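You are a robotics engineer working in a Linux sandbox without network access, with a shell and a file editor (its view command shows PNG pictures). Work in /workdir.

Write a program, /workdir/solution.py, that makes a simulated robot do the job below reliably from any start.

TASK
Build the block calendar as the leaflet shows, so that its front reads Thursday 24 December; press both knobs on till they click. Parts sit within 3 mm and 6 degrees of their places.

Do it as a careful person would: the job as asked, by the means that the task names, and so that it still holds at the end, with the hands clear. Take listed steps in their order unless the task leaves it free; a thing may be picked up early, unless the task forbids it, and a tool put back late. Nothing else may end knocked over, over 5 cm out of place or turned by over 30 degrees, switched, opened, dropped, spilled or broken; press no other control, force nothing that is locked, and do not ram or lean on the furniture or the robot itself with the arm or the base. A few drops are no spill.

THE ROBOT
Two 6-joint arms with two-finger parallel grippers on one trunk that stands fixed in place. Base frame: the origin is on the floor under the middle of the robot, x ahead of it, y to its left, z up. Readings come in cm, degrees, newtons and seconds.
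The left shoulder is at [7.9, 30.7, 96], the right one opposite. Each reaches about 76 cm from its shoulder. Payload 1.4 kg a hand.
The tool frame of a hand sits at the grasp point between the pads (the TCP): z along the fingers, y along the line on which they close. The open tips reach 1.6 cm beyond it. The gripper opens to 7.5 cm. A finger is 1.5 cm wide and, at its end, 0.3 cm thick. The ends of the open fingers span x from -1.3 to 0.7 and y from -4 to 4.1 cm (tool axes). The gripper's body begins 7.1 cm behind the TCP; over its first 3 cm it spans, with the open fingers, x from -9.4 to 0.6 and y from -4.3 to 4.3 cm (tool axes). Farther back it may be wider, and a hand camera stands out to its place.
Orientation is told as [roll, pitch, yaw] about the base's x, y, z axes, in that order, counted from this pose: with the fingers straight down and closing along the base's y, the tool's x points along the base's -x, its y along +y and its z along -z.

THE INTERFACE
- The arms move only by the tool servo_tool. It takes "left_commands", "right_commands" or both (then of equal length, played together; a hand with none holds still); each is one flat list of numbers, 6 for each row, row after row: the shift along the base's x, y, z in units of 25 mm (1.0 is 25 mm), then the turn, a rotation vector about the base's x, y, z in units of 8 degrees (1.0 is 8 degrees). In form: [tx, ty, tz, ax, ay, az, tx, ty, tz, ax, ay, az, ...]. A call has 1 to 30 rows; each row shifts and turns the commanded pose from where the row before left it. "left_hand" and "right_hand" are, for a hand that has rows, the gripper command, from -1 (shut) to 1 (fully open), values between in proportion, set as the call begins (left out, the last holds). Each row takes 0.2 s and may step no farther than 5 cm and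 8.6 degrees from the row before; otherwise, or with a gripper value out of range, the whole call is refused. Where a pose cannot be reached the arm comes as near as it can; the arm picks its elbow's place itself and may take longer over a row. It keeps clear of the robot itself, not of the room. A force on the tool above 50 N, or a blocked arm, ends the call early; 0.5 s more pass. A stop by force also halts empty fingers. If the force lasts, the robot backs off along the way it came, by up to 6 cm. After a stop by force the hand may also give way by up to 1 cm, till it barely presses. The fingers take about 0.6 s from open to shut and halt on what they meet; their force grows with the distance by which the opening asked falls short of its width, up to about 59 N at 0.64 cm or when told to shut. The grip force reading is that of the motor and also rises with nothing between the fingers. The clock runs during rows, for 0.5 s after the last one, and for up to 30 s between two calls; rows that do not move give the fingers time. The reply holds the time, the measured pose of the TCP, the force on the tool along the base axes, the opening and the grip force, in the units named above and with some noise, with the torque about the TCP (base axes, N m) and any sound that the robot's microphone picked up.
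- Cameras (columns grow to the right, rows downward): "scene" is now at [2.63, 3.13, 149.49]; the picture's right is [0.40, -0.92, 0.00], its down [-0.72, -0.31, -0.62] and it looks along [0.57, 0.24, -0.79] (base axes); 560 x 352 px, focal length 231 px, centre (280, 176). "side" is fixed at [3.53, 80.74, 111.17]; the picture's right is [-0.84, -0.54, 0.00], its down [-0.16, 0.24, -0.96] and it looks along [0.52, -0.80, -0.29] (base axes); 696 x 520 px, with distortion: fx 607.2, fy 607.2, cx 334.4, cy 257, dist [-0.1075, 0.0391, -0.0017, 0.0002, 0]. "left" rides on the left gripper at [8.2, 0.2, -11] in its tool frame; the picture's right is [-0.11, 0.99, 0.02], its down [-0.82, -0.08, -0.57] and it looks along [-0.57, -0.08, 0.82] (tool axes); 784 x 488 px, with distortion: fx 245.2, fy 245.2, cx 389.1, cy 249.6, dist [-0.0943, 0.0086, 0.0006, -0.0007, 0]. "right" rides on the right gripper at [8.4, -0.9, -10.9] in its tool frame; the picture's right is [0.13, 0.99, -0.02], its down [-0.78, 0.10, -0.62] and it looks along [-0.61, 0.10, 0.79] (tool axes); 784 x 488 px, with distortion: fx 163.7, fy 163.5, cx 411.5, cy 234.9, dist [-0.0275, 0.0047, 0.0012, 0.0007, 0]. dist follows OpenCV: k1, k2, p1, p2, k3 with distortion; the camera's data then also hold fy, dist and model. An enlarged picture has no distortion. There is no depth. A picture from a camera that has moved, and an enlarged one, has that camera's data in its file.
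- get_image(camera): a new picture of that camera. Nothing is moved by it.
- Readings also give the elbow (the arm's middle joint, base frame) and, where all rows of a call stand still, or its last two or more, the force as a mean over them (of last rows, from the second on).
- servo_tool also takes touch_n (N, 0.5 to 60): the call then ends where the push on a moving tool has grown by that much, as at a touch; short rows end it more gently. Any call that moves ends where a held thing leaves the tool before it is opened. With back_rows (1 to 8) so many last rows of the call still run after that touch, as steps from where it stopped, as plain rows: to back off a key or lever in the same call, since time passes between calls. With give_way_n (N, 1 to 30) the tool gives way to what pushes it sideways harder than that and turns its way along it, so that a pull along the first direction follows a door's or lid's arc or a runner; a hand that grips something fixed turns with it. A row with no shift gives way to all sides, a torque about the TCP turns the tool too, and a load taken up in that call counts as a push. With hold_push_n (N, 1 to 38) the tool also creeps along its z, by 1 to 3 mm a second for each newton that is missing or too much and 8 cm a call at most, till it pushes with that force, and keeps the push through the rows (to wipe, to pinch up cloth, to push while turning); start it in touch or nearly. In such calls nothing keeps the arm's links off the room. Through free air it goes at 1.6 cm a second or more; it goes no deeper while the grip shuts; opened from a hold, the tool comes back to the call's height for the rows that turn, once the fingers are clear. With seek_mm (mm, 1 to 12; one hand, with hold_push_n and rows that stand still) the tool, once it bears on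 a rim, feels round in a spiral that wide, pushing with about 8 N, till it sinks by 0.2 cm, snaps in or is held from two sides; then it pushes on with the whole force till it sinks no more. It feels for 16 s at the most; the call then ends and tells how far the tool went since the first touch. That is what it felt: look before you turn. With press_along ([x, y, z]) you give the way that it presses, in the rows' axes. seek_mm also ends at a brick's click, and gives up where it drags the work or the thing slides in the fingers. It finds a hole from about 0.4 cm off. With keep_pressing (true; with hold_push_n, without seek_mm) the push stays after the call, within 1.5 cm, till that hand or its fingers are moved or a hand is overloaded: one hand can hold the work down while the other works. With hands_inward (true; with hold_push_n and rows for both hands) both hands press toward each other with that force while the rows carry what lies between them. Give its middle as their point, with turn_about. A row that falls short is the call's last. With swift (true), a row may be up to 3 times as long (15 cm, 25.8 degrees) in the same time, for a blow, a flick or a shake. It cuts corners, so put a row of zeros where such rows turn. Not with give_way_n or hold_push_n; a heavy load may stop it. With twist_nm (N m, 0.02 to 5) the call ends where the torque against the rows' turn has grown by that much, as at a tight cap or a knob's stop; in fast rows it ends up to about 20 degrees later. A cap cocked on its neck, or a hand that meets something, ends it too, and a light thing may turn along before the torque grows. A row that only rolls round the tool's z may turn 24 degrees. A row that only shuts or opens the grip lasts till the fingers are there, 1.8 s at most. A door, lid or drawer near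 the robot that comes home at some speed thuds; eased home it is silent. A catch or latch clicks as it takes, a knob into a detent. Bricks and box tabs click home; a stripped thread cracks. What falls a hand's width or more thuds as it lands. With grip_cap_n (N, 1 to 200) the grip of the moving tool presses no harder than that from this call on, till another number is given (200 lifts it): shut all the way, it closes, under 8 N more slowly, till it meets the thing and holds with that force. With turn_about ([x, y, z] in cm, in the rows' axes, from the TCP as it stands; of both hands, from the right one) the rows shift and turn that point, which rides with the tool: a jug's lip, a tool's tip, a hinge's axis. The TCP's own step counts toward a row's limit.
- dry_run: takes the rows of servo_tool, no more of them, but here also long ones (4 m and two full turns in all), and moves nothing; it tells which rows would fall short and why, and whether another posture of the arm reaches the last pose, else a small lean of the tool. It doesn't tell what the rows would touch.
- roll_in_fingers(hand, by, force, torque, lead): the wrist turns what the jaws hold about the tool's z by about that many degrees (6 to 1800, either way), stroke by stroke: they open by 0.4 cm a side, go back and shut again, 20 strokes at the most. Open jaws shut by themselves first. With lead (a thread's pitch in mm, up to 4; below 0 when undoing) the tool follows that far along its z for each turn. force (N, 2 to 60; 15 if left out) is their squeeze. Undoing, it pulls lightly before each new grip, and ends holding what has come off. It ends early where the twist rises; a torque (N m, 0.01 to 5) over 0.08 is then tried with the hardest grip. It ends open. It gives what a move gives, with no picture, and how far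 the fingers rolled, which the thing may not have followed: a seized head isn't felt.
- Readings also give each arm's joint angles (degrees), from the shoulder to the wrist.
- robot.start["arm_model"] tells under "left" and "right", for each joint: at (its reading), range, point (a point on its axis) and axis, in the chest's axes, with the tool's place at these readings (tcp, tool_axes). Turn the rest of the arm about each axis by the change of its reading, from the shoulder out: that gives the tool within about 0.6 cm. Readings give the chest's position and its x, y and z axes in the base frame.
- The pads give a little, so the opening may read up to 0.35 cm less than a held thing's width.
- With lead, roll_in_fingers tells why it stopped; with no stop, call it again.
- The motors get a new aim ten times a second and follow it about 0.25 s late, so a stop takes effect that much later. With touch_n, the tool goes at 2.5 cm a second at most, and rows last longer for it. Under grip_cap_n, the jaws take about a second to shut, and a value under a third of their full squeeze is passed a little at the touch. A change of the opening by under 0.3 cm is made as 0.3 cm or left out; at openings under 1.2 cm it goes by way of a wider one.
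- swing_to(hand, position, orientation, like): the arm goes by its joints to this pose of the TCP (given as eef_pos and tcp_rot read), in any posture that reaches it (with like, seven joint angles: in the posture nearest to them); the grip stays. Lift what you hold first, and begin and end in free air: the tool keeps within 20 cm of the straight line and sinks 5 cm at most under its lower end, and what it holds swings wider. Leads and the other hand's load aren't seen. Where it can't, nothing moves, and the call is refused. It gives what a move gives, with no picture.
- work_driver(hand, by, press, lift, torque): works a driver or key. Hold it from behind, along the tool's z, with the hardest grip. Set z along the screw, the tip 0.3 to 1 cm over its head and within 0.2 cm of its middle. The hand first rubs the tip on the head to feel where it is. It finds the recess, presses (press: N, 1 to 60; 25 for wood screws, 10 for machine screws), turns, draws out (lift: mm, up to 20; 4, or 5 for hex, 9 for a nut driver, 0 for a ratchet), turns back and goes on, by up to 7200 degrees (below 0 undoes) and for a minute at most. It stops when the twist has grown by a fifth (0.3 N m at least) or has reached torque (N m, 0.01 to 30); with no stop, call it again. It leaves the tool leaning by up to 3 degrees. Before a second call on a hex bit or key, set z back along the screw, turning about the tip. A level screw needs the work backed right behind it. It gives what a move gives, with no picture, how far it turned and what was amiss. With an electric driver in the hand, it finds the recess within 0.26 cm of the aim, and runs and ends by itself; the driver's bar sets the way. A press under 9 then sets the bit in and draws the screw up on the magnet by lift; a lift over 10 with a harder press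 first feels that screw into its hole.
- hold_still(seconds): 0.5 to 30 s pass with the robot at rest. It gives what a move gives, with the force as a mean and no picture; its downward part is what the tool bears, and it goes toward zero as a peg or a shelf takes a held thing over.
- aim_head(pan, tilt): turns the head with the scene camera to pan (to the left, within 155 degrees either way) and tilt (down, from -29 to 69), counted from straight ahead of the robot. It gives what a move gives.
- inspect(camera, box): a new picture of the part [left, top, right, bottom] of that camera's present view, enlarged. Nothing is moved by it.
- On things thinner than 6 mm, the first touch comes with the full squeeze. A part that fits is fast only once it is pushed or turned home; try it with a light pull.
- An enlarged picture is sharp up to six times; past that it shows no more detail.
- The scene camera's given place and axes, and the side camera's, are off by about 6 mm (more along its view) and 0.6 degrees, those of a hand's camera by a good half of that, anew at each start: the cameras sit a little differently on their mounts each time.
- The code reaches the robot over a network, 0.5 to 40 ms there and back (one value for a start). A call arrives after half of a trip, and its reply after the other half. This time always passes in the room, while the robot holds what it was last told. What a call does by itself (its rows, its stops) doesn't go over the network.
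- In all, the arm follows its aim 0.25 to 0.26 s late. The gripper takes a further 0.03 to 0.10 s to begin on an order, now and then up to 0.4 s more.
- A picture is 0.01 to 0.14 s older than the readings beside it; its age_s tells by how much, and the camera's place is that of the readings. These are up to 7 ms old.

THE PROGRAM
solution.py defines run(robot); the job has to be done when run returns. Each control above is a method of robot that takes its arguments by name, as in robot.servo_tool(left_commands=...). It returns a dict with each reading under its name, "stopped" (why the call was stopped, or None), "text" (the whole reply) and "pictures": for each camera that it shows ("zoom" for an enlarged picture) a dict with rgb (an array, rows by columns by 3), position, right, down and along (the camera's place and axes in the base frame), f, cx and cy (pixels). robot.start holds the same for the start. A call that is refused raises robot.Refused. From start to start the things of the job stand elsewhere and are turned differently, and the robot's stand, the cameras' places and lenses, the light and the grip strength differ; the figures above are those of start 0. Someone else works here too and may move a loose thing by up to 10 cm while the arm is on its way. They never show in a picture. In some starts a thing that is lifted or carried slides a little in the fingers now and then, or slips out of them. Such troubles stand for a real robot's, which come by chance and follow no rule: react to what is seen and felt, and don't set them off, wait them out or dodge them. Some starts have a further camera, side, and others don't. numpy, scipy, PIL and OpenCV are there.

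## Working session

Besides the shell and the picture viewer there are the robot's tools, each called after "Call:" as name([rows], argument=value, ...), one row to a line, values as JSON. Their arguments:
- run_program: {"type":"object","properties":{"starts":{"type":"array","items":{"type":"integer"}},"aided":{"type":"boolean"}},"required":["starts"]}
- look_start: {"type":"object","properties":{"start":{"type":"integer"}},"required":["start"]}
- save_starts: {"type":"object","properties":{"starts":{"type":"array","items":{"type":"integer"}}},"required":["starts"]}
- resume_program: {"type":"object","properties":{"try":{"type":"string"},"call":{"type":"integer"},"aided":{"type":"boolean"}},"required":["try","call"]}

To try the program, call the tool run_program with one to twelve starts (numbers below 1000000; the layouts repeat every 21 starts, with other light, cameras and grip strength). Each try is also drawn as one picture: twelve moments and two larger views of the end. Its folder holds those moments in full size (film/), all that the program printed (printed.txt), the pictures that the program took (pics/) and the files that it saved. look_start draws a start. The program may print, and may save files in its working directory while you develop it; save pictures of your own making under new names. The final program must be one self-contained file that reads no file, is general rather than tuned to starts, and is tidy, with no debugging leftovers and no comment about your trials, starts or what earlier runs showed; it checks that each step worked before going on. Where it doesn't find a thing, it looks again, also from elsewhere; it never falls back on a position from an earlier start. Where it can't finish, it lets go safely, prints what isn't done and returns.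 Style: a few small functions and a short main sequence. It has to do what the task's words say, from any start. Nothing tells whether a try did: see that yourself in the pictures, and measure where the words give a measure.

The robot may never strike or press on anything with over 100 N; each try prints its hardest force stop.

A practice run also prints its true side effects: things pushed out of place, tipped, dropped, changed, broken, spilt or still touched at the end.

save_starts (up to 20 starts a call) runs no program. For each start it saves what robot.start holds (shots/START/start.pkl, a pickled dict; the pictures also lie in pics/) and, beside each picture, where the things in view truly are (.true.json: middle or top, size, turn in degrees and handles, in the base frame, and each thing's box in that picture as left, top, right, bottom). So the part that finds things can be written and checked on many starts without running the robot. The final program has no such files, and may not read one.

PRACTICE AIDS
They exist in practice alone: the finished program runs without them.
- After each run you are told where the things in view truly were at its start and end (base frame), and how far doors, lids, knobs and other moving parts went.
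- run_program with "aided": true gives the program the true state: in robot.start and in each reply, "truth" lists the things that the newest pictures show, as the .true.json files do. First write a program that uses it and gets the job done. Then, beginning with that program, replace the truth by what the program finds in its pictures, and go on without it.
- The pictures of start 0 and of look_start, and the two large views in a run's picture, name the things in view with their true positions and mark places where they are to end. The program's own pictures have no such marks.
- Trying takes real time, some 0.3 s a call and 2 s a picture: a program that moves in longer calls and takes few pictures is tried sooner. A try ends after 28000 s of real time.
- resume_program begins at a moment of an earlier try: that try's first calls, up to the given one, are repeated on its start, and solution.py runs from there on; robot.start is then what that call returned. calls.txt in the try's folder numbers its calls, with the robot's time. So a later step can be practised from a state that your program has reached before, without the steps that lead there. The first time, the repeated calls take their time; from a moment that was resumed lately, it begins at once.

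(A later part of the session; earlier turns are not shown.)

```bash
cd /workdir && wc -l src/*.py exp/*.py && cat src/a_geom.py src/b_kin.py
```

```text
    68 src/a_geom.py
    54 src/b_kin.py
   118 src/c_shapes.py
   167 src/d_parts.py
   160 src/e_fit.py
    95 src/f_state.py
   162 src/g_arm.py
   202 src/h_bench.py
   171 src/i_survey.py
   226 src/j_plan.py
   183 src/k_act.py
   104 src/l_main.py
    42 exp/aided.py
    51 exp/arm0.py
    47 exp/close0.py
    87 exp/dev.py
     5 exp/dry0.py
    15 exp/dry1.py
    10 exp/dry2.py
    43 exp/fake.py
    39 exp/fine0.py
    11 exp/flip2.py
    23 exp/flips.py
    16 exp/fric.py
    19 exp/g1.py
    29 exp/g2.py
    11 exp/m1.py
    18 exp/m2.py
     8 exp/m3.py
    35 exp/models0.py
     4 exp/p1.py
    15 exp/p2.py
     3 exp/p3.py
     7 exp/park0.py
    16 exp/press0.py
     8 exp/put_glyphs.py
     6 exp/r1.py
    35 exp/s1.py
     7 exp/s2.py
     9 exp/s3.py
    14 exp/survey0.py
    29 exp/t1.py
    30 exp/t2.py
    37 exp/t3.py
    29 exp/t4.py
  2468 total
import collections
import contextlib
import dataclasses
import functools
import itertools

import cv2
import numpy as np
from scipy import ndimage
from scipy.spatial import ConvexHull, KDTree
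from scipy.spatial.transform import Rotation

X, Y, Z = np.eye(3)
rad = np.radians


# ---------------------------------------------------------------- poses (4 x 4, in cm and radians)

def pose(shift=(0, 0, 0), turn=(0, 0, 0)):
    """Poses from shifts and rotation vectors; both may be stacks."""
    shift, turn = np.broadcast_arrays(np.asarray(shift, float), np.asarray(turn, float))
    out = np.zeros(shift.shape[:-1] + (4, 4))
    out[..., :3, :3] = Rotation.from_rotvec(turn.reshape(-1, 3).copy()).as_matrix().reshape(shift.shape + (3,))
    out[..., :3, 3] = shift
    out[..., 3, 3] = 1
    return out


inv = np.linalg.inv


def apply(T, points):
    return points @ np.swapaxes(T[..., :3, :3], -1, -2) + T[..., None, :3, 3]


def gap(a, b):
    """Shift and rotation vector, in the outer axes, that take pose a to pose b."""
    turn = Rotation.from_matrix(b[..., :3, :3] @ np.swapaxes(a[..., :3, :3], -1, -2)).as_rotvec()
    return np.concatenate([b[..., :3, 3] - a[..., :3, 3], turn], -1)


def moved(T, step):
    """The inverse of gap: pose T, shifted and turned about its own origin."""
    step = np.asarray(step, float)
    out = pose(turn=step[..., 3:]) @ T
    out[..., :3, 3] = T[..., :3, 3] + step[..., :3]
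    return out


def above(T, height):
    return pose(np.multiply.outer(height, Z)) @ T


def norm(v):
    return np.linalg.norm(v, axis=-1)


def unit(v):
    return v / np.maximum(norm(v), 1e-9)[..., None]


def dot(a, b):
    return (a * b).sum(-1)


def angle(a, b, axis):
    """Signed angle from a to b about the axis."""
    return np.arctan2(dot(np.cross(a, b), axis), dot(a, b) - dot(a, axis) * dot(b, axis))
# ---------------------------------------------------------------- kinematics

JOINTS = [0, 1, 3, 4, 5, 6]


class Chain:
    """One arm: a turntable, three parallel hinges and a two-axis wrist."""

    def __init__(self, model, chest):
        self.rest = rad(model["at"])[JOINTS]
        self.limits = rad(model["range"])[JOINTS]
        self.points = np.array(model["point"])[JOINTS] + chest
        self.axes = unit(np.array(model["axis"])[JOINTS])
        turn = Rotation.from_matrix(np.transpose(model["tool_axes"])).as_rotvec()
        self.tool = pose(np.add(model["tcp"], chest), turn)
        self.wrist = self.points[4] + self.axes[4] * dot(self.points[5] - self.points[4], self.axes[4])
        self.out = np.cross(self.axes[1], Z)

    def links(self, q):
        """How each link has moved from the rest posture."""
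        T, links = np.eye(4), []
        for j, (point, axis) in enumerate(zip(self.points, self.axes)):
            T = T @ pose(point, (q - self.rest)[..., j, None] * axis) @ pose(-point)
            links.append(T)
        return links

    def forward(self, q):
        return self.links(q)[-1] @ self.tool

    def inverse(self, T):
        """Joint angles for tool poses, and the least room to a joint's end (below 0: out of reach)."""
        base, shoulder, elbow, hinge = self.points[:4]
        across = self.axes[1]
        change = T @ inv(self.tool)
        R = change[..., :3, :3]
        wrist = R @ self.wrist + change[..., :3, 3] - base
        swing = angle(self.out, wrist, self.axes[0])
        back = pose(turn=-swing[..., None] * self.axes[0])[..., :3, :3]
        R, wrist = back @ R, (back @ wrist[..., None])[..., 0] + base
        pitch = angle(self.axes[5], R @ self.axes[5], across)
        tilt = pose(turn=pitch[..., None] * across)[..., :3, :3]
        span = wrist + tilt @ (hinge - self.wrist) - shoulder
        upper, fore, length = norm(elbow - shoulder), norm(hinge - elbow), norm(span)
        bend = np.arccos(np.clip((length ** 2 - upper ** 2 - fore ** 2) / (2 * upper * fore), -1, 1))
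        lift = angle(elbow - shoulder, span, across) - np.arctan2(fore * np.sin(bend), upper + fore * np.cos(bend))
        fold = bend - angle(elbow - shoulder, hinge - elbow, across)
        R = np.swapaxes(tilt, -1, -2) @ R
        yaw = angle(self.axes[5], R @ self.axes[5], self.axes[4])
        roll = angle(self.axes[4] @ R, self.axes[4], self.axes[5])
        q = self.rest + np.stack([swing, lift, fold, pitch - lift - fold, yaw, roll], -1)
        middle = self.limits.mean(1)
        q = (q - middle + np.pi) % (2 * np.pi) - np.pi + middle
        room = np.minimum(q - self.limits[:, 0], self.limits[:, 1] - q).min(-1)
        return q, np.minimum(room, bend - rad(15))
```

```bash
cd /workdir && cat src/c_shapes.py && cut -c1-220 src/d_parts.py
```

```text
# ---------------------------------------------------------------- shapes

class Solid:
    """The convex hull of some points."""

    def __init__(self, corners):
        self.corners = np.asarray(corners, float)
        planes = np.unique(ConvexHull(self.corners).equations.round(6), axis=0)
        self.normals, self.offsets = planes[:, :3], planes[:, 3]

    def distance(self, points):
        return (points @ self.normals.T + self.offsets).max(-1)

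    def hides(self, points, eye, margin):
        """Whether the solid, grown by the margin, lies between each point and the eye."""
        start = points @ self.normals.T + self.offsets - margin
        rate = (eye - points) @ self.normals.T + 1e-12
        enter = np.where(rate < 0, -start / rate, 0).max(-1)
        leave = np.where(rate > 0, -start / rate, 1).min(-1)
        return enter < leave

    def outline(self, eye, count=60):
        """Points of the silhouette, and its direction there."""
        rays = self.corners - eye
        sight = unit(rays.mean(0))
        across = unit(np.cross(sight, (0.1, 0.2, 1)))
        flat = rays @ np.stack([across, np.cross(sight, across)], 1) / (rays @ sight)[:, None]
        loop = ConvexHull(flat).vertices
        loop = np.append(loop, loop[0])
        way = np.append(0, np.cumsum(norm(np.diff(flat[loop], axis=0))))
        at = (np.arange(count) + 0.5) / count * way[-1]
        step = np.searchsorted(way, at) - 1
        a, b = self.corners[loop[step]], self.corners[loop[step + 1]]
        return a + ((at - way[step]) / np.diff(way)[step])[:, None] * (b - a), unit(b - a)


def box(x, y, z):
    """Each side is a range, or a length that lies evenly about zero."""
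    return Solid(list(itertools.product(*[(-s / 2, s / 2) if np.isscalar(s) else s for s in (x, y, z)])))


def circle(count):
    turns = np.arange(count) * 2 * np.pi / count
    return np.stack([np.cos(turns), np.sin(turns), 0 * turns], -1)


def turned(*profile):
    """A solid of revolution about z, from radii and heights."""
    return Solid(np.concatenate([radius * circle(36) + height * Z for radius, height in profile]))


def dotted(a, b, spacing):
    count = max(int(norm(b - a) / spacing), 1)
    return a + (np.arange(count)[:, None] + 0.5) / count * (b - a)


class Shape:
    """A part at its nominal size: the room that it takes and the edges that a camera sees of it."""

    def __init__(self, boxes=(), bevel=0.0, rounded=()):
        self.bevel, self.rounded = bevel, rounded
        self.solids = [*boxes, *rounded]
        self.corners = np.concatenate([solid.corners for solid in self.solids])
        self.size = np.ptp(self.corners, axis=0)
        self.spacing = 0.1 + self.size.max() / 70
        self.edges = np.concatenate([np.zeros((0, 4, 3))] + [self.box_edges(solid) for solid in boxes])
        self.marks, self.lettering = np.zeros((0, 3, 3)), None

    def distance(self, points):
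        return np.min([solid.distance(points) for solid in self.solids], axis=0)

    def box_edges(self, solid):
        """Points on the box's free edges, each with the edge's direction and its two faces' normals."""
        found = []
        for a, b in itertools.combinations(solid.corners, 2):
            if np.count_nonzero(a - b) == 1:
                first, second = np.diag(np.sign(a - solid.corners.mean(0)))[a == b]
                points = dotted(a, b, self.spacing)
                beside = [self.distance(points + side * (first - second)) for side in (-0.02, 0.02)]
                found += [(p, unit(b - a), first, second) for p in points[np.min(beside, axis=0) > 0]]
        return np.array(found)

    def mark(self, points, tangents, normal):
        """Adds a line on a face."""
        self.marks = np.concatenate([self.marks, np.stack(np.broadcast_arrays(points, tangents, normal), 1)])

    def hole(self, middle, radius, normal):
        self.mark(middle + radius * circle(16), np.cross(Z, circle(16)), normal)

    def pocket(self, middle, length, width):
        corners = middle + np.array([(-1, -1, 0), (1, -1, 0), (1, 1, 0), (-1, 1, 0)]) * (length / 2, width / 2, 0)
        for a, b in zip(corners, np.roll(corners, 1, 0)):
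            self.mark(dotted(a, b, self.spacing), unit(b - a), Z)

    def lines(self, eye):
        """What faces the eye: points, their lines' directions and their weights."""
        points, tangents, first, second = np.swapaxes(self.edges, 0, 1)
        sight = unit(eye - points)
        facing = np.stack([dot(sight, first), dot(sight, second)])
        crease = facing.min(0) > 0
        out = unit(np.cross(tangents, sight))
        out = np.where(crease[:, None], unit(first + second), out * np.sign(dot(out, first + second))[:, None])
        shown = (facing.max(0) > 0) & ~(crease & (facing.min(0) < 0.04)) & ~self.hides(points, eye, -0.01)
        points = points + self.bevel * (out - first - second)
        sets = [(points[shown], tangents[shown], np.where(crease[shown], 0.5, 1.0))]
        points, tangents, normals = np.swapaxes(self.marks, 0, 1)
        shown = (dot(unit(eye - points), normals) > 0.3) & ~self.hides(points, eye, -0.01)
        sets.append((points[shown], tangents[shown], np.full(shown.sum(), 0.4)))
        for solid in self.rounded:
            points, tangents = solid.outline(eye)
            shown = ~self.hides(points, eye, -0.02)
            sets.append((points[shown], tangents[shown], np.full(shown.sum(), 0.8)))
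        return [np.concatenate(column) for column in zip(*sets)]

    def hides(self, points, eye, margin):
        return np.any([solid.hides(points, eye, margin) for solid in self.solids], axis=0)


# ---------------------------------------------------------------- the kit, at its nominal size
# A part's axes are those of the finished calendar: x to the reader's right, y to the back, z up.

POST_X, ROW_Y = 5.43, 1.41
UPRIGHT, FACE_DOWN, UPSIDE_DOWN, FACE_UP = ROLLS = pose(turn=np.outer(range(4), X) * np.pi / 2)
ON_END = pose(turn=np.outer((-1, 1), Y) * np.pi / 2)
SIDES = np.concatenate([ROLLS, ON_END])


def spins(count):
    return pose(turn=np.outer(range(count), Z) * 2 * np.pi / count)


def plinth_shape():
    shape = Shape([box(14.04, (-1.24, 4.06), 2.58), box(14.04, (-4.06, -1.24), (-1.29, -0.52))])
    shape.pocket((-POST_X, ROW_Y, 1.29), 1.28, 3.26)
    shape.pocket((POST_X, ROW_Y, 1.29), 1.28, 3.26)
    shape.pocket((0, ROW_Y, 1.29), 8.93, 4.68)
    shape.pocket((0, -2.73, -0.52), 8.82, 2.22)
    return shape


def post_shape():
    pin = turned((0.4, 1.2), (0.4, 3.82), (0.24, 3.98))
    return Shape([box(1.4, 4.2, (-2.55, 1.76)), box(1, 3, (-3.96, -2.55))], 0.11, [pin])


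def rail_shape():
    ridges = [box(8.4, (y - 0.155, y + 0.155), (0.465, 0.725)) for y in (-1.28, 1.28)]
    shape = Shape([box(13.64, 4.2, (-0.725, 0.465)), *ridges])
    for x in (-POST_X, POST_X):
        shape.hole((x, 0, 0.465), 0.48, Z)
        shape.hole((x, 0, -0.725), 0.48, -Z)
    return shape


def knob_shape():
    shape = Shape(rounded=[turned((0.71, -1.04), (0.85, -0.58), (0.82, 0.45), (0.49, 0.88), (0.01, 1.06))])
    shape.hole((0, 0, -1.04), 0.45, -Z)
    return shape


# The print on the faces as bitmaps: 16 rows of 16 for a figure, 8 rows of 96 for a word.
GLYPHS = {
    "0": "018007e00e700e700e701e781e781e781e781e781e780e700e700e7007e00000",
    "1": "008003c00fc00bc003c003c003c003c003c003c003c003c003c003c007e00ff0",
    "2": "01000fe00870087000780070007000e000e001c0030006000c001ff81ff80000",
    "3": "00000fe008f008700070007000e003c001f0007000780038107818701fe00000",
    "4": "0070007000f001f001f00370067004700c7018701ff81ff81ff8007000700070",
    "5": "0fe00ff00ff008000800080008000fe00070007800380038187818701fe00780",
    "6": "00c003f006300e100e001e001fc01ff01c701c781c381e380e380e7007e00000",
    "7": "08001ff81ff0183010300060006000c000c001c0018003800300070006000000",
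    "8": "000007e00e700e701e780e700e7007e00e701e701c381c381c380e700ff00000",
    "DECEMBER":
        "0000000000000000000000001fe1ee1fc7f9e0f3d8fd1fc00e39c0380700f1f39c701c700e39c4700720b973dc721c70"
        "0e39cc7007309e738e721fc00e39c13827088c718e709ce01fe1ee0fc7d9c0f3fc7b9e38000000000000000000000000",
    "FRIDAY":
        "006f83cc01e1e400783e1c00001c11e3c1c1c780781e1800001c01e1c1c1c1c09c0f3000001c41e3c1c1c1c19e07e000"
        "001f41ff01c1c1c3cf03c000001c01e781c1c1c20703c000001c01e1c1c1c3840383c000003c00e0e3c3dc0c02c1c000",
    "NOVEMBER":
        "0000000000000000000000001e0c773e1ffcf03ffc7f1fe00789c38e11847878c6380e300dc9c1c621c85cb8cc380e30"
        "0cf9c1c741f84f38e73f0ee00439c383c1824638c3300e700e107f0183fc6219f63f0f38000000000000000000000000",
    "OCTOBER":
        "0000000000000000000000000f3c1c37ff8e387bc7fc7fc01c0e781038bc1c71c70078e01c0e700038381e7f879078e0"
        "1c0e700038381e79e7907f801c0e7810383c1c70e70079c00f1c1c30780e3879e7fe78f0000000000000000000000000",
    "SATURDAY":
        "0000000000000000000000000cc0e13f9e19e61fe01c1c30180170181c18c30e383e0e201f0138181c18c30e1c270740"
        "03c238181c18ee0e1c7f838010641c180c10c70e1883838018cc0e3c07f1e39e7181c380000000000000000000000000",
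    "SEPTEMBER":
        "0000000000000000000000000f9fe7e7fefe381cfe3f8fe0189c273c62e03c3ce7384e701f1e873860e43e5cfe390e70"
        "03dc87e060e4379ce3390fe010dc270060e1331ce3b84e701f1fe700f0ff303cfe3fce38000000000000000000000000",
    "SUNDAY":
        "00fe3e0ef819f3000e07838001821c0c3e1870f01f03830003c01c0c3f1870703781c60001fc1c0427d870782380fc00"
        "003f1c0421f870787fc0780000071c0c20f8707081e0700003060e18203870e180e0700001f803e07800f301c1818c00",
    "THURSDAY":
        "0000000000000000000000001dedc3de1dee0ec7b00e1e301185c38e08e398071c160e2001c1e78e08e71f870e2707c0"
        "01c1c38e08ee03e70c6f838001c1c38e18e710671c41c38003c1e7c7e0f3bf8ff881ebc0000000000000000000000000",
}
FACES = np.array([(X, Z), (X, Y), (-X, Z), (X, -Y), (Y, Z), (-Y, Z)])       # the right and the up of each face's print

Lettering = collections.namedtuple("Lettering", "points normals turns inks")


def lettered(size, ink, words):
    """A block with light (1) or dark (-1) print on its front, top, back, bottom, right and left."""
    shape, words = Shape([box(*size)], 0.105), words.split()
    rows, columns, height, width = (16, 16, 3.2, 3.2) if words[0].isdigit() else (8, 96, 1.2, 7.6)
    v, u = np.meshgrid(height * (0.5 - (np.arange(rows) + 0.5) / rows),
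                       width * ((np.arange(columns) + 0.5) / columns - 0.5), indexing="ij")
    normals = np.cross(FACES[:len(words), 0], FACES[:len(words), 1])
    points = np.stack([u, v], -1) @ FACES[:len(words), None] + normals[:, None, None] * size / 2
    bits = np.unpackbits(np.frombuffer(bytes.fromhex("".join(GLYPHS[word] for word in words)), np.uint8))
    turns = np.array([T for T in (spins(4)[:, None] @ SIDES).reshape(-1, 4, 4) if np.allclose(abs(T[:3, :3]) @ size, size)])
    inks = ink * np.float32(bits)[KDTree(points.reshape(-1, 3)).query(apply(inv(turns)[:, None, None], points))[1]]
    shape.lettering = Lettering(points, normals, turns, ndimage.gaussian_filter(inks, (0, 0, 0.6, 0.8)))
    return shape


@dataclasses.dataclass
class Kind:
    name: str
    shape: Shape
    colour: tuple               # how much redder, bluer and brighter than the table it is, as logarithms
    grips: list                 # the line on which the fingers close, the point between them, the width there
    depth: float                # how far beyond the TCP that point is held
    rests: np.ndarray           # how it may be put on the table
    homes: tuple = ()           # its places on the plinth
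    entry: float = 0.0          # how far above its place it meets the parts that guide it
    symmetry: int = 1           # how many turns about z look the same
    leans: tuple = ()           # turns out of a rest (axis times degrees) from which it drops back into it
    home_lean: float = 0.0      # a forward lean at its place that keeps the rear finger off the cubes


def kit():
    """The kinds of parts in the leaflet's order."""
    middle = np.zeros(3)
    cube = dict(grips=[(axis, middle, 4.2) for axis in (Y, X, Z)], depth=2.1, rests=SIDES,
                leans=[degrees * axis for axis in (X, Y) for degrees in (15, 27)])
    bar = dict(grips=[(axis, x * X, 2.0) for axis in (Y, Z) for x in (0, -2.8, 2.8)], depth=1.85, rests=ROLLS,
               leans=[28 * X], entry=0.3)
    return [
        Kind("plinth", plinth_shape(), (0.27, -0.17, -0.9), [(Y, (x, ROW_Y, 0.6), 5.3) for x in (0, -3, 3)], 1.0,
             ROLLS[:1]),
        Kind("post", post_shape(), (0.2, -0.31, -0.4), [(Y, 0.6 * Z, 4.2), (X, 0.6 * Z, 1.4)], 1.0,
             np.array([UPRIGHT, *ON_END]), [(-POST_X, ROW_Y, 3.84), (POST_X, ROW_Y, 3.84)], entry=1.4, symmetry=2),
        Kind("red cube", lettered((4.2, 4.2, 4.2), 1, "2 0 7 1 8 6"), (0.95, 0.14, -1.1),
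             homes=[(-2.17, ROW_Y, 3.1)], entry=0.3, **cube),
        Kind("green cube", lettered((4.2, 4.2, 4.2), 1, "4 3 1 0 2 5"), (-0.5, -0.2, -0.6),
             homes=[(2.17, ROW_Y, 3.1)], entry=4.2, **cube),
        Kind("weekday bar", lettered((8.44, 2, 2), -1, "THURSDAY FRIDAY SATURDAY SUNDAY"), (0, 0, -0.1),
             homes=[(0, -2.72, 0.2)], home_lean=12, **bar),
        Kind("rail", rail_shape(), (0.3, -0.15, -0.9), [(Y, (x, 0, 0.08), 4.2) for x in (0, -5, 5)], 1.25, ROLLS,
             [(0, ROW_Y, 6.32)], entry=2.2, symmetry=2),
        Kind("knob", knob_shape(), (0.9, 0.14, -1.1), [(Y, middle, 1.67), (Z, middle, 2.1)], 1.2,
             np.array([UPRIGHT, *ON_END, FACE_UP, FACE_DOWN]), [(-POST_X, ROW_Y, 7.83), (POST_X, ROW_Y, 7.83)],
             entry=1.0, symmetry=24, leans=[8 * Y, 15 * Y]),
        Kind("month bar", lettered((8.44, 2, 2), 1, "DECEMBER SEPTEMBER OCTOBER NOVEMBER"), (-0.2, 0.33, -0.7),
             homes=[(0, ROW_Y, 7.79)], **bar),
    ]


# ---------------------------------------------------------------- the hand, in tool axes

# Sections of a finger from its tip back: z, the x of its slanted edge, its thickness.
FINGER = [(1.6, -0.46, 0.29), (0.26, -1.62, 0.52), (-1.2, -2.9, 0.79), (-3, -4.8, 1.5), (-4.3, -6.6, 2.0),
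          (-5.4, -9.4, 2.45), (-6.7, -9.4, 2.45)]


def finger(sections, side, opening, count=2):
    return [(x, side * (opening / 2 + y), z)
            for z, back, thick in sections for x in np.linspace(back, 0.65, count) for y in (0, thick)]


def hand_solids(opening):
    """The two fingertips, then the rest of the hand."""
    fingers = [Solid(finger(sections, side, opening)) for sections in (FINGER[:3], FINGER[2:]) for side in (-1, 1)]
    return fingers + [box((-9.4, 0.7), max(8.6, opening + 5), (-8.8, -6)), box((-7.5, -1.4), 6, (-30, -8.8))]


def hand_balls(opening):
    """Middles and radii of balls that cover the hand and its camera."""
    balls = [(*point, 0) for side in (-1, 1) for point in finger(FINGER, side, opening, 3)]
    balls += [(x, y, -7.4, 1.3) for x in (-7.6, -4, -0.5) for y in (-3, 0, 3)]
    balls += [(-4.4, 0, -11, 4), (-4.4, 0, -16.6, 6.5), (1.5, 0, -12, 0.8), (5, 0, -12, 0.8), (8.4, 0, -11.6, 2)]
    return np.array(balls)[:, :3], np.array(balls)[:, 3]
```

```bash
cd /workdir && cat src/e_fit.py src/f_state.py src/g_arm.py
```

```text
# ---------------------------------------------------------------- fitting a shape to a picture

DIRECTIONS = 12


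def camera_pose(picture):
    axes = np.stack([picture[key] for key in ("right", "down", "along")], 1)
    return pose(picture["position"], Rotation.from_matrix(axes).as_rotvec())


def sample(image, pixels):
    """The image at pixel places of any array shape."""
    flat = np.float32(pixels).reshape(len(pixels), -1, 2)
    values = cv2.remap(image, flat, None, cv2.INTER_LINEAR, borderMode=cv2.BORDER_REPLICATE)
    return values.reshape(pixels.shape[:-1] + image.shape[2:])


class View:
    """An enlarged picture, which has no distortion, with its edges."""

    def __init__(self, picture):
        self.rgb, self.f = picture["rgb"], picture["f"]
        self.centre = np.array([picture["cx"], picture["cy"]]) - 0.5
        self.size = np.array(self.rgb.shape[1::-1])
        self.smooth = cv2.GaussianBlur(np.float32(self.rgb), (0, 0), 0.8)

    def pixels(self, points):
        return self.f * points[..., :2] / np.maximum(points[..., 2:], 0.1) + self.centre

    def shows(self, points, border=4):
        pixels = self.pixels(points)
        return ((pixels > border) & (pixels < self.size - 1 - border)).all(-1)

    def edge_distance(self):
        """For each direction, how many pixels away the nearest edge across that direction is."""
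        image = cv2.GaussianBlur(np.sqrt(self.smooth + 10), (0, 0), 1.0)
        dx, dy = (np.int16(100 * cv2.Sobel(image, cv2.CV_32F, *order)) for order in ((1, 0), (0, 1)))
        strength = np.hypot(dx, dy)
        grain = float(np.median(strength[::4, ::4].max(-1)))
        rows, columns = np.nonzero(cv2.Canny(dx, dy, max(2 * grain, 30), max(3 * grain, 50), L2gradient=True))
        at = rows, columns, strength[rows, columns].argmax(-1)
        direction = np.arctan2(dy[at], dx[at]) / np.pi
        maps = []
        for k in range(DIRECTIONS):
            near = np.abs((direction - k / DIRECTIONS + 0.5) % 1 - 0.5) < 1.1 / DIRECTIONS
            blank = np.ones(self.rgb.shape[:2], np.uint8)
            blank[rows[near], columns[near]] = 0
            maps.append(cv2.distanceTransform(blank, cv2.DIST_L2, 3))
        return np.array(maps)


class Outline:
    """The lines of a shape that a view should show, at pose T in the camera's axes and in the shape's units."""

    def __init__(self, view, shape, T, hidden):
        self.view, self.T = view, T
        lines = shape.lines(inv(T)[:3, 3])
        points = apply(T, lines[0])
        shown = view.shows(points) & ~hidden(points)
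        self.share = shown.mean()
        self.points, self.tangents, self.weights = (column[shown] for column in lines)
        self.votes = self.weights / np.sqrt((np.abs(self.tangents @ self.tangents.T) > 0.9) @ self.weights + 5)
        self.few = np.random.default_rng(0).permutation(len(self.points))[:140]

    def project(self, T):
        """Pixel places, the directions across the lines, and how the places move with the pose."""
        points = apply(T, self.points)
        pixels = self.view.pixels(points)
        along = unit(self.view.pixels(apply(T, self.points + 0.01 * self.tangents)) - pixels)
        rates = (self.view.pixels(apply(moved(T, 1e-4 * np.eye(6)), self.points)) - pixels) / 1e-4
        return pixels, along[:, ::-1] * (1, -1), rates

    def misfit(self, pixels, reach):
        """How far a few of the points, at these pixel places, are from edges of their direction (0 to 1)."""
        ends = self.view.pixels(apply(self.T, np.stack([self.points, self.points + 0.01 * self.tangents])[:, self.few]))
        layer = np.round(-np.arctan2(*(ends[1] - ends[0]).T) / np.pi * DIRECTIONS).astype(int) % DIRECTIONS
        at = np.clip(pixels + 0.5, 0, self.view.size - 1).astype(np.int32)
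        away = self.view.edge_distance[layer, at[..., 1], at[..., 0]]
        return np.minimum(away / reach, 1) @ self.votes[self.few] / self.votes[self.few].sum()

    def search(self, spread, count):
        """Poses within the spread (a covariance) at which the lines lie near edges of their direction."""
        chance = np.random.default_rng(0)
        pixels, _, rates = self.project(self.T)
        root = np.linalg.cholesky(spread).T
        rates = np.float32(root @ rates[:, self.few].reshape(6, -1))
        sizes, axes = np.linalg.eigh(rates @ rates.T / len(self.few))
        sizes = np.sqrt(np.maximum(sizes, 1e-6))
        steps = np.vstack([np.zeros(6), 1.3 * chance.normal(size=(3000, 6))])
        for reach in np.geomspace(max(sizes.max() / 3, 3), 2.5, 2 + int(np.log2(1 + sizes.max() / 4))):
            cost = self.misfit(pixels[self.few] + (steps @ rates).reshape(len(steps), -1, 2), reach)
            ranked, best = steps[np.argsort(cost + 0.002 * dot(steps, steps))[:600]], []
            while len(ranked) and len(best) < 24:
                best.append(ranked[0])
                ranked = ranked[norm((ranked - ranked[0]) @ axes * sizes) > 0.6 * reach]
            stray = chance.normal(size=(70, len(best), 6)) * np.minimum(0.35 * reach / sizes, 0.7) @ axes.T
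            steps = np.vstack([best, (best + stray).reshape(-1, 6)])
        return moved(self.T, np.array(best[:count]) @ root)

    def offsets(self, pixels, across, reach):
        """How far across each line the best edge lies, and how clear it is (0 to 1)."""
        steps = np.arange(-reach - 1.5, reach + 1.6, 0.5)
        along = across[:, ::-1] * (1, -1)
        line = pixels[:, None] + steps[:, None] * across[:, None]
        colours = np.mean([sample(self.view.smooth, line + k * along[:, None]) for k in (-3, -1.5, 0, 1.5, 3)], 0)
        slope = norm(colours[:, 2:] - colours[:, :-2]) / np.sqrt(colours.mean((1, 2)) + 10)[:, None]
        before, here, after = slope[:, :-2], slope[:, 1:-1], slope[:, 2:]
        peaks = np.where((here >= before) & (here > after), here, 0)
        best = np.arange(len(pixels)), (np.sqrt(peaks) * np.exp(-(steps[2:-2] / reach) ** 2)).argmax(1)
        bend = np.minimum(before[best] - 2 * here[best] + after[best], -1e-6)
        fraction = np.clip((before[best] - after[best]) / (2 * bend), -0.5, 0.5)
        return steps[2:-2][best[1]] + 0.5 * fraction, np.clip((peaks[best] - 0.08) / 0.25, 0, 1)

    def refine(self, T, prior, spread, reaches):
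        """Draws the pose onto the edges. Gives it with the edges' information on it, their pull and the match."""
        stiffness = inv(spread)
        for reach in reaches:
            pixels, across, rates = self.project(T)
            offsets, clear = self.offsets(pixels, across, reach)
            rates, step = dot(rates, across).T, np.zeros(6)
            for _ in range(3):
                weights = 0.3 * self.weights ** 2 * clear / (1 + ((offsets - rates @ step) / (0.4 * reach)) ** 2) ** 2
                information = rates.T @ (weights[:, None] * rates)
                step = np.linalg.solve(information + stiffness, rates.T @ (weights * offsets) + stiffness @ gap(T, prior))
            T = moved(T, step)
        left = offsets - rates @ step
        hits = np.minimum(2 * clear, 1) * np.exp(-(left / 1.5) ** 2)
        return Fit(np.average(hits, weights=self.votes), T, information, rates.T @ (weights * left), self.share)


Fit = collections.namedtuple("Fit", "match T information pull share")


def fit_shape(view, shape, prior, spread, hidden):
    """The best pose of the shape near the prior one, or None if too little of it is in view."""
    outline = Outline(view, shape, prior, hidden)
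    if len(outline.points) < 15:
        return None
    fits = [outline.refine(prior, prior, spread, (5, 3, 2.5))]
    if fits[0].match < 0.85:
        fits += [outline.refine(T, prior, spread, (5, 3, 2.5)) for T in outline.search(spread, 4)]
    best = max(fits, key=lambda fit: fit.match)
    outline = Outline(view, shape, best.T, hidden)
    return outline.refine(best.T, prior, spread, (4, 3, 2, 2)) if len(outline.points) >= 15 else None


def read_print(view, lettering, T, hidden):
    """How well the faces in view agree with the print, for each turn that leaves the block's outline as it is."""
    scores = np.zeros(len(lettering.turns))
    for points, normal, inks in zip(lettering.points, lettering.normals, np.swapaxes(lettering.inks, 0, 1)):
        facing = dot(unit(inv(T)[:3, 3] - points.mean((0, 1))), normal)
        if facing > 0.2:
            points = apply(T, points)
            shown = view.shows(points) & ~hidden(points.reshape(-1, 3)).reshape(points.shape[:2])
            if shown.mean() > 0.3:
                seen = ndimage.gaussian_filter(np.log(sample(view.smooth, view.pixels(points)).min(-1) + 30), (0.6, 0.8))
                agreement = np.corrcoef(seen[shown], inks[:, shown] + 1e-6 * seen[shown])[0, 1:]
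                scores += shown.mean() * min(2 * facing, 1) * np.nan_to_num(agreement)
    return scores
# ---------------------------------------------------------------- what is known of the robot and the parts

class Trouble(Exception):
    """A step has not worked; the caller looks afresh and tries again."""


def scatter(shift, turn):
    """Standard deviations of a pose, from cm and degrees."""
    return np.append(np.broadcast_to(shift, 3), rad(np.broadcast_to(turn, 3)))


class Belief:
    """A Kalman filter over all that is uncertain: the arms' errors, the cameras, the table and the parts."""

    def __init__(self):
        self.x, self.spread = np.zeros(0), np.zeros((0, 0))

    def add(self, deviations, values=0.0):
        slot = slice(len(self.x), len(self.x) + len(deviations))
        self.x = np.append(self.x, np.broadcast_to(values, len(deviations)))
        self.spread = np.pad(self.spread, (0, len(deviations)))
        self.loosen(slot, deviations)
        return slot

    def loosen(self, slot, deviations):
        self.spread[slot, slot] += np.diag(np.square(deviations))

    def rewrite(self, slot, rates, values):
        """Gives the slot new values that depend on the old state by these rates."""
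        change = np.eye(len(self.x))
        change[slot], self.x[slot] = rates, values
        self.spread = change @ self.spread @ change.T

    def linear(self, place):
        """The pose that a function of the state gives, and its rates of change."""
        poses = place(self.x + 1e-5 * np.eye(len(self.x) + 1, len(self.x), -1))
        return poses[0], gap(poses[0], poses[1:]).T / 1e-5

    def weigh(self, rates, information, pull):
        """What a measured pose would change: the state, its spread, and how surprising that is."""
        shared = self.spread @ rates.T
        gain = inv(np.eye(6) + information @ rates @ shared)
        step = shared @ gain @ pull
        return step, shared @ gain @ information @ shared.T, gain @ pull @ rates @ step

    def learn(self, rates, information, pull):
        step, shrink, _ = self.weigh(rates, information, pull)
        self.x, self.spread = self.x + step, self.spread - (shrink + shrink.T) / 2


class Part:
    """One part. It rides on a hand, on the plinth or on nothing; T is None while its place is unknown."""

    def __init__(self, belief, kind):
        self.belief, self.kind, self.shape = belief, kind, kind.shape
        self.slot = belief.add(np.zeros(6))
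        self.bulk = belief.add([0.05 / self.shape.size.max()])
        self.T = self.carrier = self.home = None
        self.clicked = False

    def place(self, x):
        T = moved(self.T, x[..., self.slot])
        return T if self.carrier is None else self.carrier.place(x) @ T

    @property
    def pose(self):
        return self.place(self.belief.x)

    def put(self, carrier, place, deviations):
        """From now on it rides on the carrier, at about this place (a function of the state)."""
        T, rates = self.belief.linear(place if carrier is None else lambda x: inv(carrier.place(x)) @ place(x))
        self.T, self.carrier = T, carrier
        self.belief.rewrite(self.slot, rates, 0)
        self.belief.loosen(self.slot, deviations)

    def upset(self):
        """How far it may have moved unnoticed."""
        if isinstance(self.carrier, Arm):
            return scatter((0.35, 0.05, 0.35), (1.5, 7, 1.5))
        return scatter(0.15, 3) if self.carrier else scatter((0.3, 0.3, 0), (0, 0, 4))


class Head:
    """The scene camera."""

    name = "scene"

    def __init__(self, belief, picture):
        self.lens, self.T = picture, camera_pose(picture)
        self.slot = belief.add(scatter(0.6, 0.6))

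    def camera(self, x):
        return moved(self.T, x[..., self.slot])


# ---------------------------------------------------------------- an arm

PARKED = rad([-80, -30, 95, 75, 90, 0])
PLAY = rad([0.15, 0.12, 0.15, 0.35, 0.35, 0.3])
FRICTION = rad([0.27, 0.8, 0.48, 0.45, 0.45, 0.37])
STIFFNESS = np.repeat([7000, 1350], 3)      # N cm to the radian
TOUCH = 3.0                                 # an upward force, in N, that friction does not feign


def friction(turns):
    """How far each joint trails its aim after turning by so much."""
    return FRICTION * np.tanh(turns / rad(0.15))


class Arm:
    """Moves one arm, and knows its hand's true pose from the readings and the believed errors."""

    def __init__(self, robot, belief, name):
        self.robot, self.belief, self.name = robot, belief, name
        self.chain = Chain(robot.start["arm_model"][name], robot.start["chest position"])
        self.zeros = belief.add(rad([0.6, 0.7, 1.2, 2, 1.5, 2.5]))
        self.play = belief.add(PLAY)
        self.sag = belief.add(rad([1, 0.5, 0.4, 0.4]))
        self.stand = belief.add(scatter((0.9, 0.6, 0.3), (0.4, 1, 0.3)))
        self.bracket = belief.add(scatter(0.45, 0.35))
        self.q, self.held, self.snaps = self.chain.rest, None, 0
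        self.note(robot.start)
        self.lens = robot.start["pictures"][name]
        self.mount = inv(self.read) @ camera_pose(self.lens)
        self.aim = self.q

    def note(self, reply):
        """Takes in the readings. The joints' play is forgotten as they travel."""
        turn = Rotation.from_euler("xyz", reply[f"{self.name}_tcp_rot"], degrees=True).as_rotvec()
        self.read = pose(reply[f"{self.name}_eef_pos"], turn) @ pose(turn=np.pi * Y)
        self.opening = reply[f"{self.name}_grip_width"]
        self.force = np.array(reply.get(f"{self.name}_mean force", reply[f"{self.name}_ft_force"]))
        before, self.q = self.q, self.chain.inverse(self.read)[0]
        kept = np.exp(-norm(self.q - before) / rad(40))
        self.belief.rewrite(self.play, kept * np.eye(len(self.belief.x))[self.play], kept * self.belief.x[self.play])
        self.belief.loosen(self.play, PLAY * np.sqrt(1 - kept ** 2))

    def place(self, x, q=None):
        q = self.q if q is None else q
        links = self.chain.links(q)
        overhang = np.cross(Z, (links[-1] @ self.chain.tool)[:3, 2])
        load = np.array([overhang @ links[j][:3, :3] @ self.chain.axes[j] for j in (3, 4)])
        q = q + x[..., self.zeros] + x[..., self.play]
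        q[..., 3:5] += x[..., self.sag][..., :2] * load + x[..., self.sag][..., 2:] * np.tanh(6 * load)
        foot = pose(self.chain.points[0])
        return moved(foot, x[..., self.stand]) @ inv(foot) @ self.chain.forward(q)

    @property
    def pose(self):
        return self.place(self.belief.x)

    def camera(self, x):
        return self.place(x) @ moved(self.mount, x[..., self.bracket])

    def joints(self, T):
        """The joint readings at which the hand truly has this pose."""
        aim = T
        for _ in range(4):
            q, room = self.chain.inverse(aim)
            aim = moved(aim, gap(self.place(self.belief.x, q), T))
        if room < 0:
            raise Trouble(f"the {self.name} arm does not reach")
        return q

    def send(self, aims, **options):
        """Commands these joint angles, one for each row."""
        poses = self.chain.forward(np.vstack([self.aim, aims]))
        rows = gap(poses[:-1], poses[1:]) / np.repeat([2.5, rad(8)], 3)
        for first in range(0, len(rows), 30):
            options[f"{self.name}_commands"] = rows[first:first + 30].ravel().tolist()
            reply = self.robot.servo_tool(**options)
            self.note(reply)
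            self.snaps += "snap" in reply["text"] or "click" in reply["text"]
            if reply["stopped"] or "out of reach" in reply["text"]:
                self.aim = self.q
                raise Trouble(reply["stopped"] or f"the {self.name} arm does not reach")
        self.aim = aims[-1]

    def follow(self, postures):
        """Goes through the postures, with each joint's aim ahead of them by what its friction takes."""
        path = np.vstack([self.q, postures])
        earlier = path[np.maximum(np.arange(len(postures)) - 3, 0)]
        self.send(path[1:] + friction(path[1:] - earlier))
        return self.q - earlier[-1]

    def retune(self, turned):
        """After a move in free air, each joint that turned trails its aim by just its friction."""
        trust = np.clip(np.abs(turned) / rad(1.3), 0.15, 1)
        lead = trust * friction(turned) + (1 - trust) * (self.aim - self.q)
        self.aim = self.q + np.clip(lead, -1.2 * FRICTION, 1.2 * FRICTION)

    def grip(self, opening):
        self.send([self.q] * 2, **{f"{self.name}_hand": float(np.clip(opening / 3.75 - 1, -1, 1))})

    def sweep(self, postures):
        """Goes through the postures by even turns of the joints."""
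        path = []
        for a, b in zip([self.q, *postures], postures):
            poses = self.chain.forward(np.linspace(a, b, 21))
            steps = gap(poses[:-1], poses[1:])
            count = int(20 * max(norm(steps[:, :3]).max() / 3, norm(steps[:, 3:]).max() / rad(6))) + 1
            path += list(np.linspace(a, b, count + 1)[1:])
        self.retune(self.follow(path))

    def line(self, T, pace=1.0):
        """Goes straight to the pose, by at most so many cm a row."""
        step = gap(self.read, self.chain.forward(self.joints(T)))
        count = int(max(norm(step[:3]) / pace, norm(step[3:]) / rad(5))) + 1
        path = moved(self.read, np.outer(np.arange(1, count + 1) / count, step))
        return self.follow(self.chain.inverse(path)[0])

    def glide(self, T, within=0.4, pace=1.0):
        """Goes straight to the pose and corrects itself till it is near enough, or has come down on something."""
        for _ in range(7):
            turned = self.line(T, pace)
            miss = gap(self.pose, T)
            if self.force[2] > 1.5 * TOUCH and miss[2] < 0:
                self.send([self.q])
                break
            self.retune(turned)
            if norm(miss * (1, 1, 0.6, 3, 3, 3)) < within:
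                break
        if norm(miss[:3]) > within + 0.6:
            raise Trouble(f"something is in the {self.name} hand's way")

    def lower(self, T):
        """Sinks toward the pose till the hand bears on something. Gives how far above the pose that is."""
        stalls, height = 0, self.pose[2, 3] - T[2, 3]
        while stalls < (2 if self.force[2] > TOUCH else 4) and height > -0.8:
            turned = self.line(above(T, height - 0.4 - 0.2 * stalls))
            sunk = height - (self.pose[2, 3] - T[2, 3])
            stalls, height = stalls + 1 if sunk < 0.12 else 0, height - sunk
            if not stalls and self.force[2] < TOUCH:
                self.retune(turned)
        self.send([self.q])
        return height

    def press(self, done):
        """Pushes straight down, harder and harder up to 40 N, till that has done its work."""
        start = self.q
        levers = gap(self.chain.forward(start), self.chain.forward(start + 1e-4 * np.eye(6)))[:, 2] / 1e-4
        for push in range(4, 58, 3):
            if done() or self.force[2] > 38:
                break
            self.send([start - push * levers / STIFFNESS] * 3)
        self.send(np.linspace(self.aim, start, 6))

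    def balls(self, q, opening):
        """Middles and radii of balls over the hand and the forearm, with more to spare away from the fingertips."""
        links, points = self.chain.links(q), self.chain.points
        middles, radii = hand_balls(opening)
        radii = radii + 0.06 * norm(middles - (0, 0, 1.6) - middles * Y)
        forearm = apply(links[2], np.linspace(points[2], points[3], 5))
        return (np.concatenate([apply(links[-1] @ self.chain.tool, middles), forearm], -2),
                np.append(radii, np.full(5, 6.5)))
```

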